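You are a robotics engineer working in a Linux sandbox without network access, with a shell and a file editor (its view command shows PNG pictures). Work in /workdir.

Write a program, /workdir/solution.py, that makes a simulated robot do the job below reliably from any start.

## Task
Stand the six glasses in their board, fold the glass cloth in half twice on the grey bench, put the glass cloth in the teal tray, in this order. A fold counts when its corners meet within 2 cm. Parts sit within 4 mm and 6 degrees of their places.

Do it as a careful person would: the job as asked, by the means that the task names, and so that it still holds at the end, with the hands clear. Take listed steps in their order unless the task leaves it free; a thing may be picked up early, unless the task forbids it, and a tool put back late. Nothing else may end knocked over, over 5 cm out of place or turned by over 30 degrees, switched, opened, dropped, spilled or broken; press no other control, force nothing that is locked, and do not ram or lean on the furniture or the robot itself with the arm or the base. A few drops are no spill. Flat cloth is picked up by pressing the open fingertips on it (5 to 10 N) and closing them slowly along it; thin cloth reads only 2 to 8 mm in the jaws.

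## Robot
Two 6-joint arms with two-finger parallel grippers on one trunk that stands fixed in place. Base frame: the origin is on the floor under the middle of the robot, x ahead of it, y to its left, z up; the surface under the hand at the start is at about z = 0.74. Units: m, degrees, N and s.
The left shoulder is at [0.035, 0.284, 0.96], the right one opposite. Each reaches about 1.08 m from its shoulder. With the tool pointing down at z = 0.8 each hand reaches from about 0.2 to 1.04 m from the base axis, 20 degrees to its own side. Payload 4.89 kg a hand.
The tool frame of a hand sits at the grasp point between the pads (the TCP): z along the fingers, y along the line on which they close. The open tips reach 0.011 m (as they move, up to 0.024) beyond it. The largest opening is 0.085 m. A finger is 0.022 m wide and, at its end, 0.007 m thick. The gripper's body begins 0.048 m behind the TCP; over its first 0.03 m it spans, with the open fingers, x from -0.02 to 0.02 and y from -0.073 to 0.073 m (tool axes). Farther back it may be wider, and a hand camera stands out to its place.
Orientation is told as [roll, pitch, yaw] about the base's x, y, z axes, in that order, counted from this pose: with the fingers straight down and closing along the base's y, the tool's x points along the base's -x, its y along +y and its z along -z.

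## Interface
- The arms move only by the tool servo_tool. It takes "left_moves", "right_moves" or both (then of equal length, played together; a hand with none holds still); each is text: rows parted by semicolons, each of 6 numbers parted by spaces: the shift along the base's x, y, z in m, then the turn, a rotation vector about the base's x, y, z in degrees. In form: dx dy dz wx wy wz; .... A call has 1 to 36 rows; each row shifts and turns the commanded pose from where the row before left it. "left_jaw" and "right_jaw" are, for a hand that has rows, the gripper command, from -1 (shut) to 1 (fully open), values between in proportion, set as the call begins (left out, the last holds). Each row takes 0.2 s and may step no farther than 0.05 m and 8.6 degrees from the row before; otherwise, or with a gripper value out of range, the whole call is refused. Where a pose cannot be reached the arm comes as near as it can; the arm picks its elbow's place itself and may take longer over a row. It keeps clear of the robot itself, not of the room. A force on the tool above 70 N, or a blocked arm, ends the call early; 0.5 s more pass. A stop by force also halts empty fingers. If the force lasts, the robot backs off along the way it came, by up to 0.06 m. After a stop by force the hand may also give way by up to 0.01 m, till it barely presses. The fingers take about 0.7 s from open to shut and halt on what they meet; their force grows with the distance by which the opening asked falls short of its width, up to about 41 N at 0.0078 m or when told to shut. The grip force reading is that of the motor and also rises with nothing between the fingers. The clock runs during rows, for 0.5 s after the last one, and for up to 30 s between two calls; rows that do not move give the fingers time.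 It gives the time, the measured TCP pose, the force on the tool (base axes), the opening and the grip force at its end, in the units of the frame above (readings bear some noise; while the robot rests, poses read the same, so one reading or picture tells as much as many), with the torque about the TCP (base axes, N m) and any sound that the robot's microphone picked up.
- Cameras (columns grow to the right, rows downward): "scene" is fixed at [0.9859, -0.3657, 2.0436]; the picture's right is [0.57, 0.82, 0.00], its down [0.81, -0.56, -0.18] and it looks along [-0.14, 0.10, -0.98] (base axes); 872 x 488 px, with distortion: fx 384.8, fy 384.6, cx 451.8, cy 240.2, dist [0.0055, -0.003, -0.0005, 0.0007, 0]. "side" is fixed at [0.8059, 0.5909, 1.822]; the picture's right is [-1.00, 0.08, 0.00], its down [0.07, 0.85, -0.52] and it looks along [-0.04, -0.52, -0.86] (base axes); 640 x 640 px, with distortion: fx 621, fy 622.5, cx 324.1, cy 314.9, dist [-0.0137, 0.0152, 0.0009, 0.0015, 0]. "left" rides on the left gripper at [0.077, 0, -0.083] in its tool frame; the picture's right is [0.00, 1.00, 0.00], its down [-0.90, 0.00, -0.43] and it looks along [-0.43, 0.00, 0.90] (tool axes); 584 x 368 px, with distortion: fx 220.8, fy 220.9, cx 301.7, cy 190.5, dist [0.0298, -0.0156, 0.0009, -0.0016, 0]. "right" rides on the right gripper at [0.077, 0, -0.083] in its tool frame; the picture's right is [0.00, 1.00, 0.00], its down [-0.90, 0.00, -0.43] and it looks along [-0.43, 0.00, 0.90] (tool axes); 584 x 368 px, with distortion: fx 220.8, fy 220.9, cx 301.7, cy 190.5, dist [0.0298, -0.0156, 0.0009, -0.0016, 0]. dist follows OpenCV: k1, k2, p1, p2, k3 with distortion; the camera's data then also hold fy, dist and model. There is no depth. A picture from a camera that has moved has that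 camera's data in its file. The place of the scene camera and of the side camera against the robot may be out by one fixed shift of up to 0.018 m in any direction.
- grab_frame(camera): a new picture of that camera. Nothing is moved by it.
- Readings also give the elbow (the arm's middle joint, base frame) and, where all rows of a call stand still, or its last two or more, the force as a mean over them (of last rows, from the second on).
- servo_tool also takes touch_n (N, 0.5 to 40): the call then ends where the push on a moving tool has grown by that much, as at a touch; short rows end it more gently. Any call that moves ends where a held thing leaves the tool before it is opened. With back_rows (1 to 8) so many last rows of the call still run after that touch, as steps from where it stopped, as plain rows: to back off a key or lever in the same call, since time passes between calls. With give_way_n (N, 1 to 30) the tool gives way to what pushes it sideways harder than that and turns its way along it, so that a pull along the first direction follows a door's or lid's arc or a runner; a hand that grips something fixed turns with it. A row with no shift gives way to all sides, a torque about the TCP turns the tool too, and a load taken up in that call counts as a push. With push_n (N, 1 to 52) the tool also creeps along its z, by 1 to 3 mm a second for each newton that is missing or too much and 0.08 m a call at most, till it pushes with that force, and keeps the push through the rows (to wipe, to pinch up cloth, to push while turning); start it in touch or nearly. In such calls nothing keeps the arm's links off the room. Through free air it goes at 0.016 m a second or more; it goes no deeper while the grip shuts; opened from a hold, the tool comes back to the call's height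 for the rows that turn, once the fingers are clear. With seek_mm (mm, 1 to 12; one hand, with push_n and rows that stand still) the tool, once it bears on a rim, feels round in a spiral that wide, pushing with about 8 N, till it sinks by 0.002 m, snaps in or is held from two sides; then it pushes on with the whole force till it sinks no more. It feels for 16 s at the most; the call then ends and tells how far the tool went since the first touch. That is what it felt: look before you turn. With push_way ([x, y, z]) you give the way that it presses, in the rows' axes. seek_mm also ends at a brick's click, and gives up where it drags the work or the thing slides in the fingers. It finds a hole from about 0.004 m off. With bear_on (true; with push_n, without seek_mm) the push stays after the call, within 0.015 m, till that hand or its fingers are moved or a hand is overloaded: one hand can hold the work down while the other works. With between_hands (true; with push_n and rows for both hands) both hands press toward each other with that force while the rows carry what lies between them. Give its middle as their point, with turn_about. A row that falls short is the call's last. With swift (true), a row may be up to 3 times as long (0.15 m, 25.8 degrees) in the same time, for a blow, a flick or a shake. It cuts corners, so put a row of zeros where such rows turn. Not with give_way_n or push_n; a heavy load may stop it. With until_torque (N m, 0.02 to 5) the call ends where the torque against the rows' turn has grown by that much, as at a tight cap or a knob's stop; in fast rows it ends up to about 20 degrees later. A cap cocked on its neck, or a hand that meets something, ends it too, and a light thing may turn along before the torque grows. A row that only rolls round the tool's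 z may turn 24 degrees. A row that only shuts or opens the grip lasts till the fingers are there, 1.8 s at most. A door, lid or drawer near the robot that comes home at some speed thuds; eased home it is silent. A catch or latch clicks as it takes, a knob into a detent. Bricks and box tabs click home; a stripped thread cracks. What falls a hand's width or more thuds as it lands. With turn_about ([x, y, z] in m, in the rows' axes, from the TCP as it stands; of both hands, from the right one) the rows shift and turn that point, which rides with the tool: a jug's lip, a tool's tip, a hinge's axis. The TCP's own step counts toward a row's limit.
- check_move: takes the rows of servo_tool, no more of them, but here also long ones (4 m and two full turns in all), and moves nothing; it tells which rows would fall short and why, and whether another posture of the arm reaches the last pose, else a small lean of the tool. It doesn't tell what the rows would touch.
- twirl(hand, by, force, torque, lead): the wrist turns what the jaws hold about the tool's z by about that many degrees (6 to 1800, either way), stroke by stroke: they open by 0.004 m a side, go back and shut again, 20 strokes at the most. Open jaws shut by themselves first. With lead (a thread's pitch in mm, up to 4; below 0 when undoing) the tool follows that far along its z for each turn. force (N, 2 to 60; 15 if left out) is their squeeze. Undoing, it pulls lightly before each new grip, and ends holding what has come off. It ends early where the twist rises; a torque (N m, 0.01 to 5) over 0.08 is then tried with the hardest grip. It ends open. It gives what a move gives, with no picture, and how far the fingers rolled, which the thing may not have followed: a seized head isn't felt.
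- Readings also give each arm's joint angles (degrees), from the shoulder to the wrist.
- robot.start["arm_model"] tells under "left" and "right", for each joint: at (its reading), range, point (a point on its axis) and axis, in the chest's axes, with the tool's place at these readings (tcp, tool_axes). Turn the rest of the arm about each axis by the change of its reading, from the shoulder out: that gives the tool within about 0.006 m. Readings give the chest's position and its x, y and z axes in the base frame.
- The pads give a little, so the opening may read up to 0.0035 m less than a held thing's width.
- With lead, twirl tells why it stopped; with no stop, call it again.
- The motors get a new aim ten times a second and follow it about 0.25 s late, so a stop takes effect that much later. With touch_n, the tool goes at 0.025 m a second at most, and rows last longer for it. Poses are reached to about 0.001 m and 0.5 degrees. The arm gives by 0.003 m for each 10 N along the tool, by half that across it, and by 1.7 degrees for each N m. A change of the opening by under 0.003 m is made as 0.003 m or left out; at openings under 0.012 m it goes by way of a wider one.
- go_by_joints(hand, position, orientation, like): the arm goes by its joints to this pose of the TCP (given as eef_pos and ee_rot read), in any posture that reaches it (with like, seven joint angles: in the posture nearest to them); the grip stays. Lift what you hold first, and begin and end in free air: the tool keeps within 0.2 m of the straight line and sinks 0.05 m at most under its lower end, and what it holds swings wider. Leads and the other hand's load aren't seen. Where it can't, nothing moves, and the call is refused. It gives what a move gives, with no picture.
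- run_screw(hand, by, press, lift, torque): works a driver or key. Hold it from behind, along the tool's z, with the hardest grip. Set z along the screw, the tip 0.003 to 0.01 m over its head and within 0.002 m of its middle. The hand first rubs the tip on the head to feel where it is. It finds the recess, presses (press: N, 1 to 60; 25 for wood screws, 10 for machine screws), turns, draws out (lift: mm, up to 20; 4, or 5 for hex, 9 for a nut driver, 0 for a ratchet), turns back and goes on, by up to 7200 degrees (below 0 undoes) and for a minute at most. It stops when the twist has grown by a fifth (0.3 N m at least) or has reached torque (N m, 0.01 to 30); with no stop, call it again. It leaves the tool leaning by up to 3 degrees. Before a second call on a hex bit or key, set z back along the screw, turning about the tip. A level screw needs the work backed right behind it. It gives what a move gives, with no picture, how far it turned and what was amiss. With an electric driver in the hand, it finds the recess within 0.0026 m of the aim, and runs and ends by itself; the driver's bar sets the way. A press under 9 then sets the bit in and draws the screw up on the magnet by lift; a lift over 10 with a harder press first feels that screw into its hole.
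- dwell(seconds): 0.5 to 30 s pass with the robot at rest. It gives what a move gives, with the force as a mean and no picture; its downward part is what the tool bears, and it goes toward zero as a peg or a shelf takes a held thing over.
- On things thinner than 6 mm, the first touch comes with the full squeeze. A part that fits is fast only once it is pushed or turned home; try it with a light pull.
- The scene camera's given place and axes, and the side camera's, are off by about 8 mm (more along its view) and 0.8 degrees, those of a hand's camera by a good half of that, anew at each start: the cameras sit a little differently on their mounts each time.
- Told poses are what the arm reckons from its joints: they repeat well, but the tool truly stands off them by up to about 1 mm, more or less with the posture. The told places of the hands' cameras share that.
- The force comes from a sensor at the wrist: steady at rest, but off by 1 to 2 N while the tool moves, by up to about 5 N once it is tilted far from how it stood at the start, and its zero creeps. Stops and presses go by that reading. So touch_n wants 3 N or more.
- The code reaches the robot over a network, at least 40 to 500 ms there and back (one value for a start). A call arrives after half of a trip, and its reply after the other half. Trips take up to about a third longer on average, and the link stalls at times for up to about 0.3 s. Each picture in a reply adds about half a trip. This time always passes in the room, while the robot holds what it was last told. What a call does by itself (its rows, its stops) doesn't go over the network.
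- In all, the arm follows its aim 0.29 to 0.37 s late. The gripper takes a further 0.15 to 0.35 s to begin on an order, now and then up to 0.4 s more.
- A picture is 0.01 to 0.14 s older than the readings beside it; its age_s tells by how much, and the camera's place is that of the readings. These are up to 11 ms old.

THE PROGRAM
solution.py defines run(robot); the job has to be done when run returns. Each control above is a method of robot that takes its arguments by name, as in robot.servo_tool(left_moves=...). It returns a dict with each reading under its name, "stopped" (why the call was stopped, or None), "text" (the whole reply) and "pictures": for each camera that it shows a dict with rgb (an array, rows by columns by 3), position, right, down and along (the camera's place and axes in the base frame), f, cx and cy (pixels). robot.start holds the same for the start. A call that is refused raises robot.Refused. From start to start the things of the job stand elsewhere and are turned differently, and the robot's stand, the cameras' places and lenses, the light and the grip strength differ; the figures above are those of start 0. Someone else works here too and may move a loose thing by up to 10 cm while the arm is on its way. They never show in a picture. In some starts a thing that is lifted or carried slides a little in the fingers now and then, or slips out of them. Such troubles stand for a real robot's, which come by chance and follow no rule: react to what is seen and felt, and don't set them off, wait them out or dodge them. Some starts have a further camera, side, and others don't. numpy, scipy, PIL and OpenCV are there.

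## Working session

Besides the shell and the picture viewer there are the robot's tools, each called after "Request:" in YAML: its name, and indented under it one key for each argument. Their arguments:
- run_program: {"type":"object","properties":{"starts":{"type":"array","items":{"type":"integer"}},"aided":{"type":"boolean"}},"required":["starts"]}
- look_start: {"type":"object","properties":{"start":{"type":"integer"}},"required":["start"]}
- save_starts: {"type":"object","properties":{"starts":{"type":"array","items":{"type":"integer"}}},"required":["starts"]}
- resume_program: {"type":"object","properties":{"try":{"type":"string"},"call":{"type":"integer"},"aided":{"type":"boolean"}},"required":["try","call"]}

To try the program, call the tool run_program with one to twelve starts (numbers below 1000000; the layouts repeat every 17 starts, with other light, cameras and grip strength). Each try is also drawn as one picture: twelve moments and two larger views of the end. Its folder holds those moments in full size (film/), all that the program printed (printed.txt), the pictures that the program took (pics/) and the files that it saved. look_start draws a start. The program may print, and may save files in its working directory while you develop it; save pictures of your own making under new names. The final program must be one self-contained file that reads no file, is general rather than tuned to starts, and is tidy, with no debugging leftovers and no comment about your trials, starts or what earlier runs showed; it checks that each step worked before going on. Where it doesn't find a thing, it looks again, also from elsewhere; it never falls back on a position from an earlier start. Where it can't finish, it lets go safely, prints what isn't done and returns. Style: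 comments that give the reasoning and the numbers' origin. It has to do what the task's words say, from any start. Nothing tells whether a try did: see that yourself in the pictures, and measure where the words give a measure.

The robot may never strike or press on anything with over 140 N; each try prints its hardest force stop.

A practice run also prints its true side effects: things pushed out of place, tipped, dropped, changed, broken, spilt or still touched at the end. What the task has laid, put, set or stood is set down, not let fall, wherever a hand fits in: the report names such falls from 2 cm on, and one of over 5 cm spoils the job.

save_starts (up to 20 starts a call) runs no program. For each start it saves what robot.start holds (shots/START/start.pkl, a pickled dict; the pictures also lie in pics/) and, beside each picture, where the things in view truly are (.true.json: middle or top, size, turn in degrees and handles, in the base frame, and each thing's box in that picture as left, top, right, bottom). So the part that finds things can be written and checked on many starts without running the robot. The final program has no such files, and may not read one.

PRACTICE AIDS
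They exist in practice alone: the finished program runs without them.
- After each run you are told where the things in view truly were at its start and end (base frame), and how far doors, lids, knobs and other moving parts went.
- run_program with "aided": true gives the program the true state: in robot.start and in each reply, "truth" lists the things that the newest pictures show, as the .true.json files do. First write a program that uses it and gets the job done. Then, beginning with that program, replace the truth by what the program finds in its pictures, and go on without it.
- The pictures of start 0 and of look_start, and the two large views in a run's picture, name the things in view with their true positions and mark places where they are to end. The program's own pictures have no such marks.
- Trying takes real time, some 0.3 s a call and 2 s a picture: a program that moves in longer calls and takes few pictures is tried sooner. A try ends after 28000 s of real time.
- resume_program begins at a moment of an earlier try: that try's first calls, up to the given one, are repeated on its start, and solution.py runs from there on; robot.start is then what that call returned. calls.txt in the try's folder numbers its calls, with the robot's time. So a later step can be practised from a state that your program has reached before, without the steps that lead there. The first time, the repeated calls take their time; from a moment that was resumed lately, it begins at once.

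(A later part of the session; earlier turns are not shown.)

View /workdir/pics/m.png

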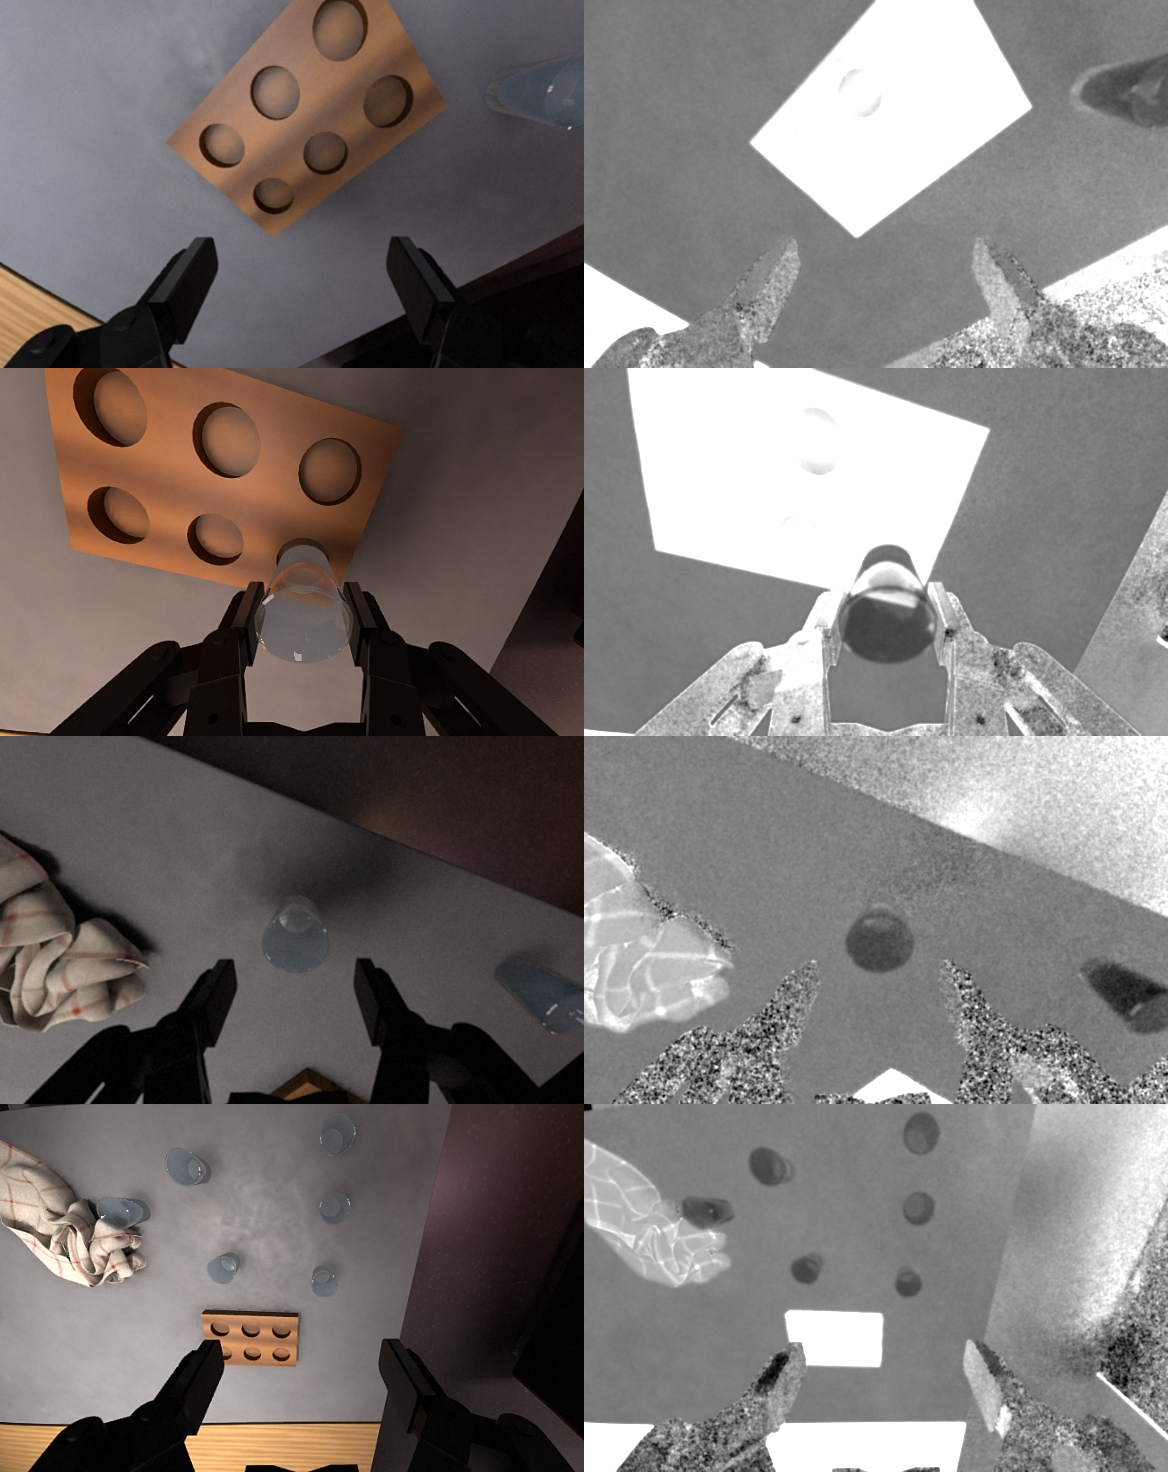

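```bash
cd /workdir; ls; ls src dev; wc -l src/* dev/*.py
```

```text
__pycache__
dev
pics
runs
shots
solution.py
src
start0
dev:
aid.py
base0.py
build.sh
cl.py
lib.py
mock.py
mont.py
qg.py
show.py
t1.py
t2.py
t_cl.py
t_lay.py
t_room.py
x.py
x_glass.py

src:
10_core.py
20_cam.py
40_glassplan.py
  198 src/10_core.py
   82 src/20_cam.py
   50 src/40_glassplan.py
   26 dev/aid.py
   29 dev/base0.py
  161 dev/cl.py
   23 dev/lib.py
   25 dev/mock.py
   12 dev/mont.py
   48 dev/qg.py
   12 dev/show.py
   16 dev/t1.py
   11 dev/t2.py
    9 dev/t_cl.py
   15 dev/t_lay.py
   25 dev/t_room.py
    9 dev/x.py
   49 dev/x_glass.py
  800 total
```

```bash
cd /workdir; cat src/10_core.py src/20_cam.py src/40_glassplan.py
```

```text
import math

import cv2
import numpy as np
from scipy import ndimage
from scipy.optimize import least_squares
from scipy.spatial.transform import Rotation

HANDS = ("left", "right")
SIDE = {"left": 1.0, "right": -1.0}
OTHER = {"left": "right", "right": "left"}
TOP = 0.74                                  # the bench top, from the robot's description
OPEN = 0.085                                # largest opening
TOOL_DOWN = np.diag([-1.0, 1.0, -1.0])      # the tool's axes at roll = pitch = yaw = 0


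class Trouble(Exception):
    """A step that cannot be done; the text says what is left undone."""


# ---------------------------------------------------------------- geometry

def norm(v):
    return float(np.linalg.norm(v))


def unit(v):
    v = np.asarray(v, float)
    return v / max(norm(v), 1e-9)


def heading(degrees):
    return np.array([math.cos(math.radians(degrees)), math.sin(math.radians(degrees))])


def bearing(v):
    return math.degrees(math.atan2(v[1], v[0]))


def across(v):
    return np.array([-v[1], v[0]])


def wrap(degrees, period=360.0):
    return (degrees + period / 2) % period - period / 2


def at(xy, z):
    """Points of the plane (one or many) lifted to height z."""
    xy = np.asarray(xy, float)[..., :2]
    return np.concatenate([xy, np.broadcast_to(np.asarray(z, float), xy.shape[:-1])[..., None]], -1)


def pose(xy, z, yaw=0.0, pitch=0.0, roll=0.0):
    """A hand's pose: x, y, z, roll, pitch, yaw. The yaw is not wrapped: it tells which way round to turn."""
    return np.array([xy[0], xy[1], z, roll, pitch, yaw], float)


def axes(p):
    """The tool's axes (columns) at a pose."""
    return Rotation.from_euler("xyz", p[3:], degrees=True).as_matrix() @ TOOL_DOWN


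def raised(p, dz):
    return p + np.array([0, 0, dz, 0, 0, 0])


def leaned(p, toward, degrees):
    """The pose tipped about its TCP so that the fingers swing toward a direction of the plane."""
    tip = Rotation.from_rotvec(at(-across(unit(toward)), 0.0) * math.radians(degrees))
    angles = (tip * Rotation.from_euler("xyz", p[3:], degrees=True)).as_euler("xyz", degrees=True)
    return np.r_[p[:3], angles[:2], p[5] + wrap(angles[2] - p[5])]


def rectangle(centre, along, size):
    """Corners, counter-clockwise, of a rectangle whose first side runs along a unit vector."""
    signs = np.array([(1, 1), (-1, 1), (-1, -1), (1, -1)]) * np.array(size[:2]) / 2
    return np.asarray(centre)[:2] + signs[:, :1] * along + signs[:, 1:] * across(along)


# ---------------------------------------------------------------- the arms

class Linkage:
    """Reach of one arm in the posture that it starts in, from the link lengths in arm_model."""

    def __init__(self, hand, start):
        model = start["arm_model"][hand]
        points = np.array(model["point"]) + start["chest position"]
        self.side = SIDE[hand]
        self.base = points[0]
        lift_axis = np.array(model["axis"][1])
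        upper = points[3] - points[1]
        self.span = norm(upper - lift_axis * (upper @ lift_axis)) + norm(points[4] - points[3])
        self.offset = abs((points[5] - self.base) @ lift_axis)
        to_tcp = np.array(model["tcp"]) + start["chest position"] - points[5]
        self.tool = abs(to_tcp @ np.array(model["axis"][6]))
        self.knuckle = math.sqrt(to_tcp @ to_tcp - self.tool ** 2)

    def solve(self, p):
        """Spare reach (m), bearing of the arm's plane and place of the first wrist joint at a pose."""
        z = axes(p)[:, 2]
        wrist = p[:3] - self.tool * z
        out = (wrist - self.base)[:2]
        turn = bearing(out) + self.side * math.degrees(math.asin(min(1.0, self.offset / norm(out))))
        normal = at(across(heading(turn)), 0.0)
        joint = wrist - self.knuckle * unit(np.cross(z, normal)) + self.side * self.offset * normal
        return self.span - norm(joint - self.base), turn, joint

    def reaches(self, p, spare=0.012):
        """True if the elbow stays a little bent and the last joint within 170 of its 175 degrees."""
        left_over, turn, _ = self.solve(p)
        return left_over >= spare and abs(p[5] - turn) <= 170.0

    def eased(self, p):
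        """The pose, with the fingers swung outward as far as it takes to reach it."""
        out = (p[:3] - self.base)[:2]
        for degrees in range(0, 62, 2):
            q = leaned(p, out, degrees)
            if self.solve(q)[0] >= 0.02:
                break
        return q


class Arms:
    """Moves both hands along way points and keeps the newest readings."""

    def __init__(self, robot):
        self.robot = robot
        self.reading = robot.start
        self.linkage = {h: Linkage(h, robot.start) for h in HANDS}
        self.aim = {h: self.measured(h, 0.0) for h in HANDS}

    def measured(self, hand, near_yaw=None):
        p = np.array(list(self.reading[hand + "_eef_pos"]) + list(self.reading[hand + "_ee_rot"]), float)
        near_yaw = self.aim[hand][5] if near_yaw is None else near_yaw
        p[5] = near_yaw + wrap(p[5] - near_yaw)
        return p

    def width(self, hand):
        return self.reading[hand + "_grip_width"]

    def force(self, hand):
        return np.array(self.reading.get(hand + "_mean force", self.reading[hand + "_contact_force"]))

    def go(self, ways, speed=0.22, opening=None, wait=0, ramp=1, **options):
        """Moves the hands through their way points together; returns why it was stopped, or None.

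        ways maps a hand to one pose or a list of poses (lists of equal length). speed is in m/s,
        opening (m, by hand) is set as the move begins, wait adds so many rows at rest, and the speed
        builds up and dies down over ramp rows, which keeps what is carried from swinging.
        """
        tracks = {h: np.vstack([self.aim[h], np.reshape(w, (-1, 6))]) for h, w in ways.items()}
        # A row lasts 0.2 s and may hold 0.05 m and 8.6 degrees; 7.5 leaves room for turns about two axes.
        legs = np.max([np.maximum(np.linalg.norm(np.diff(t[:, :3], axis=0), axis=1) / (0.2 * min(speed, 0.24)),
                                  np.linalg.norm(np.diff(t[:, 3:], axis=0), axis=1) / 7.5)
                       for t in tracks.values()], axis=0)
        knots = np.concatenate([[0.0], np.cumsum(legs + 1e-9)])
        pace = np.ones(0)
        while pace.sum() < knots[-1] - 1e-6:
            row = np.arange(1, len(pace) + 2)
            pace = np.minimum(1.0, np.minimum(row, row[::-1]) / (ramp + 1))
        marks = np.concatenate([[0.0], np.cumsum(pace) / max(pace.sum(), 1e-9) * knots[-1],
                                [knots[-1]] * (wait if len(pace) else max(wait, 1))])
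        poses = {h: np.stack([np.interp(marks, knots, t[:, k]) for k in range(6)], 1) for h, t in tracks.items()}
        jaws = {h + "_jaw": float(np.clip(2 * w / OPEN - 1, -1, 1)) for h, w in (opening or {}).items()}
        for first in range(0, len(marks) - 1, 36):
            part = {h: p[first:first + 37] for h, p in poses.items()}
            rows = {h + "_moves": self.rows(p) for h, p in part.items()}
            self.reading = self.robot.servo_tool(**rows, **jaws, **options)
            stopped = self.reading["stopped"]
            for h, p in part.items():
                self.aim[h] = p[-1].copy()
                if stopped or "push_n" in options:
                    # The robot has put the commanded pose where the tool got to, less the arm's give
                    # of 0.3 mm for each newton.
                    self.aim[h][:3] = self.measured(h)[:3]
                    self.aim[h][2] -= 0.0003 * max(0.0, self.force(h)[2])
                    if stopped and np.ptp(p[:, 3:], axis=0).max() > 0.1:
                        self.aim[h][3:] = self.measured(h)[3:]
            if stopped:
                return stopped
            jaws = {}
        return None

    @staticmethod
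    def rows(poses):
        turns = Rotation.from_euler("xyz", poses[:, 3:], degrees=True)
        steps = np.hstack([np.diff(poses[:, :3], axis=0), (turns[1:] * turns[:-1].inv()).as_rotvec(degrees=True)])
        return ";".join(" ".join("%.6f" % v for v in step) for step in steps)

    def grip(self, opening, wait=5, **options):
        """Sets the opening of the hands named, at rest."""
        return self.go({h: self.aim[h] for h in opening}, opening=opening, wait=wait, **options)

    def resync(self, hands=HANDS):
        """Takes the resting pose in free air as the commanded one, so that errors do not add up."""
        for h in hands:
            self.aim[h] = self.measured(h)


# ---------------------------------------------------------------- the cameras

class View:
    """One picture with its camera. mount corrects the told place: a shift and a turn in the camera's axes."""

    def __init__(self, name, picture, mount):
        self.name = name
        self.rgb = np.asarray(picture["rgb"])[..., :3].astype(np.float32)
        self.size = np.array(self.rgb.shape[1::-1])
        self.focal = np.array([picture["f"], picture.get("fy", picture["f"])], float)
        self.centre = np.array([picture["cx"], picture["cy"]], float)
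        self.dist = np.array(picture.get("dist", np.zeros(5)), float)
        self.told_place = np.array(picture["position"], float)
        told = np.stack([picture["right"], picture["down"], picture["along"]], 1)
        self.told_axes = Rotation.from_matrix(told).as_matrix()
        self.set_mount(mount)

    def set_mount(self, mount):
        self.place = self.told_place + self.told_axes @ mount[:3]
        self.axes = self.told_axes @ Rotation.from_rotvec(mount[3:]).as_matrix()

    def project(self, points):
        """Pixels of points; those behind the camera or far outside its field go off the picture."""
        q = (np.asarray(points, float) - self.place) @ self.axes
        depth = np.maximum(q[..., 2], 1e-6)
        x, y = q[..., 0] / depth, q[..., 1] / depth
        r2 = x * x + y * y
        k1, k2, p1, p2, k3 = self.dist
        s = np.minimum(r2, 3.0)
        radial = 1 + s * (k1 + s * (k2 + s * k3))
        pixel = np.stack([x * radial + 2 * p1 * x * y + p2 * (r2 + 2 * x * x),
                          y * radial + p1 * (r2 + 2 * y * y) + 2 * p2 * x * y], -1) * self.focal + self.centre
        return np.where((r2 < 6.0)[..., None], pixel, -1000.0)

    def rays(self, pixels):
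        pixels = np.asarray(pixels, float)
        flat = ((pixels - self.centre) / self.focal).reshape(-1, 1, 2)
        flat = cv2.undistortPoints(flat, np.eye(3), self.dist).reshape(pixels.shape)
        return at(flat, 1.0) @ self.axes.T

    def on_plane(self, pixels, z):
        """Where the rays of pixels meet the level plane at height z."""
        ray = self.rays(pixels)
        return self.place[:2] + ray[..., :2] * (z - self.place[2]) / np.minimum(ray[..., 2:], -1e-3)

    def sample(self, image, pixels):
        """Values of an image of this view at pixels; zero off the picture."""
        pixels = np.asarray(pixels, np.float32)
        flat = pixels.reshape(-1, 2)
        count = len(flat)
        flat = np.vstack([flat, np.zeros((-count % 1024, 2), np.float32)]).reshape(-1, 1024, 2)
        got = cv2.remap(np.asarray(image, np.float32), flat, None, cv2.INTER_LINEAR)
        return got.reshape((-1,) + image.shape[2:])[:count].reshape(pixels.shape[:-1] + image.shape[2:])


class Grid:
    """Square cells on a level plane; an image on it has x down its rows and y along its columns."""

    def __init__(self, low, high, cell):
        self.low, self.cell = np.array(low, float), cell
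        self.shape = tuple(np.ceil((np.array(high) - self.low) / cell).astype(int))
        self.xy = np.moveaxis(np.indices(self.shape), 0, -1) * cell + self.low

    def index(self, xy):
        return (np.asarray(xy)[..., :2] - self.low) / self.cell

    def read(self, image, xy, outside=0.0):
        where = np.moveaxis(self.index(xy), -1, 0)
        got = ndimage.map_coordinates(np.asarray(image, np.float32), where.reshape(2, -1), order=1, cval=outside)
        return got.reshape(where.shape[1:])

    def outline(self, mask):
        """The border of the largest patch of a mask, as points of the plane, counter-clockwise."""
        borders = cv2.findContours(mask.astype(np.uint8), cv2.RETR_EXTERNAL, cv2.CHAIN_APPROX_NONE)[0]
        return max(borders, key=cv2.contourArea)[:, 0, ::-1] * self.cell + self.low

    def fill(self, polygon):
        mask = np.zeros(self.shape, np.uint8)
        cv2.fillPoly(mask, [np.round(self.index(polygon)[:, ::-1] * 16).astype(np.int32)], 1, shift=4)
        return mask.astype(bool)


# ---------------------------------------------------------------- planning the glasses

def box_points(x, y, z, step=0.006):
    """Points that fill a box, given as three (low, high) pairs."""
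    ticks = [np.linspace(a, b, max(2, math.ceil((b - a) / step) + 1)) for a, b in (x, y, z)]
    return np.stack(np.meshgrid(*ticks), -1).reshape(-1, 3)


def hand_points(opening):
    """The hand as points in the tool's axes: the description's sizes, the rest judged from pictures."""
    half = opening / 2
    finger = np.vstack([box_points((-0.011, 0.011), (half, half + 0.008), (0.010, 0.022)),
                        box_points((-0.011, 0.011), (half, half + 0.013), (-0.016, 0.010)),
                        box_points((-0.014, 0.014), (half, half + 0.024), (-0.030, -0.016)),
                        box_points((-0.020, 0.020), (half - 0.01, half + 0.034), (-0.048, -0.030), 0.01)])
    return np.vstack([finger, finger * [1, -1, 1],
                      box_points((-0.02, 0.02), (-0.073, 0.073), (-0.078, -0.048), 0.012),
                      box_points((-0.04, 0.04), (-0.06, 0.06), (-0.13, -0.078), 0.015),
                      box_points((0.052, 0.102), (-0.025, 0.025), (-0.11, -0.063), 0.012)])


def clearance(p, points, glasses):
    """Least distance between the hand at a pose and standing glasses (x, y, rim height)."""
    if not len(glasses):
        return 1.0
    glasses = np.asarray(glasses)
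    world = p[:3] + points @ axes(p).T
    aside = np.linalg.norm(world[:, None, :2] - glasses[:, :2], axis=2) - 0.023
    above = world[:, None, 2] - glasses[:, 2]
    return float(np.maximum(aside, above).min())


def glass_pose(xy, foot, yaw, lean):
    """The hand's pose with a glass's rim 4 mm behind the TCP, which leaves 26 mm of pad below the rim."""
    p = pose(xy, foot + 0.06, yaw, lean)
    p[:3] += 0.004 * axes(p)[:, 2]
    return p


def glass_yaws(linkage, xy, foot, lean, others, opening, lift):
    """The yaws at which the hand reaches a glass here and lift above, each with its clearance."""
    points = hand_points(opening)
    found = []
    for yaw in np.arange(-200.0, 180.0, 5.0):
        p = glass_pose(xy, foot, yaw, lean)
        if linkage.reaches(p, 0.006) and linkage.reaches(raised(p, lift), 0.006):
            found.append((yaw, clearance(p, points, others)))
    return found
```

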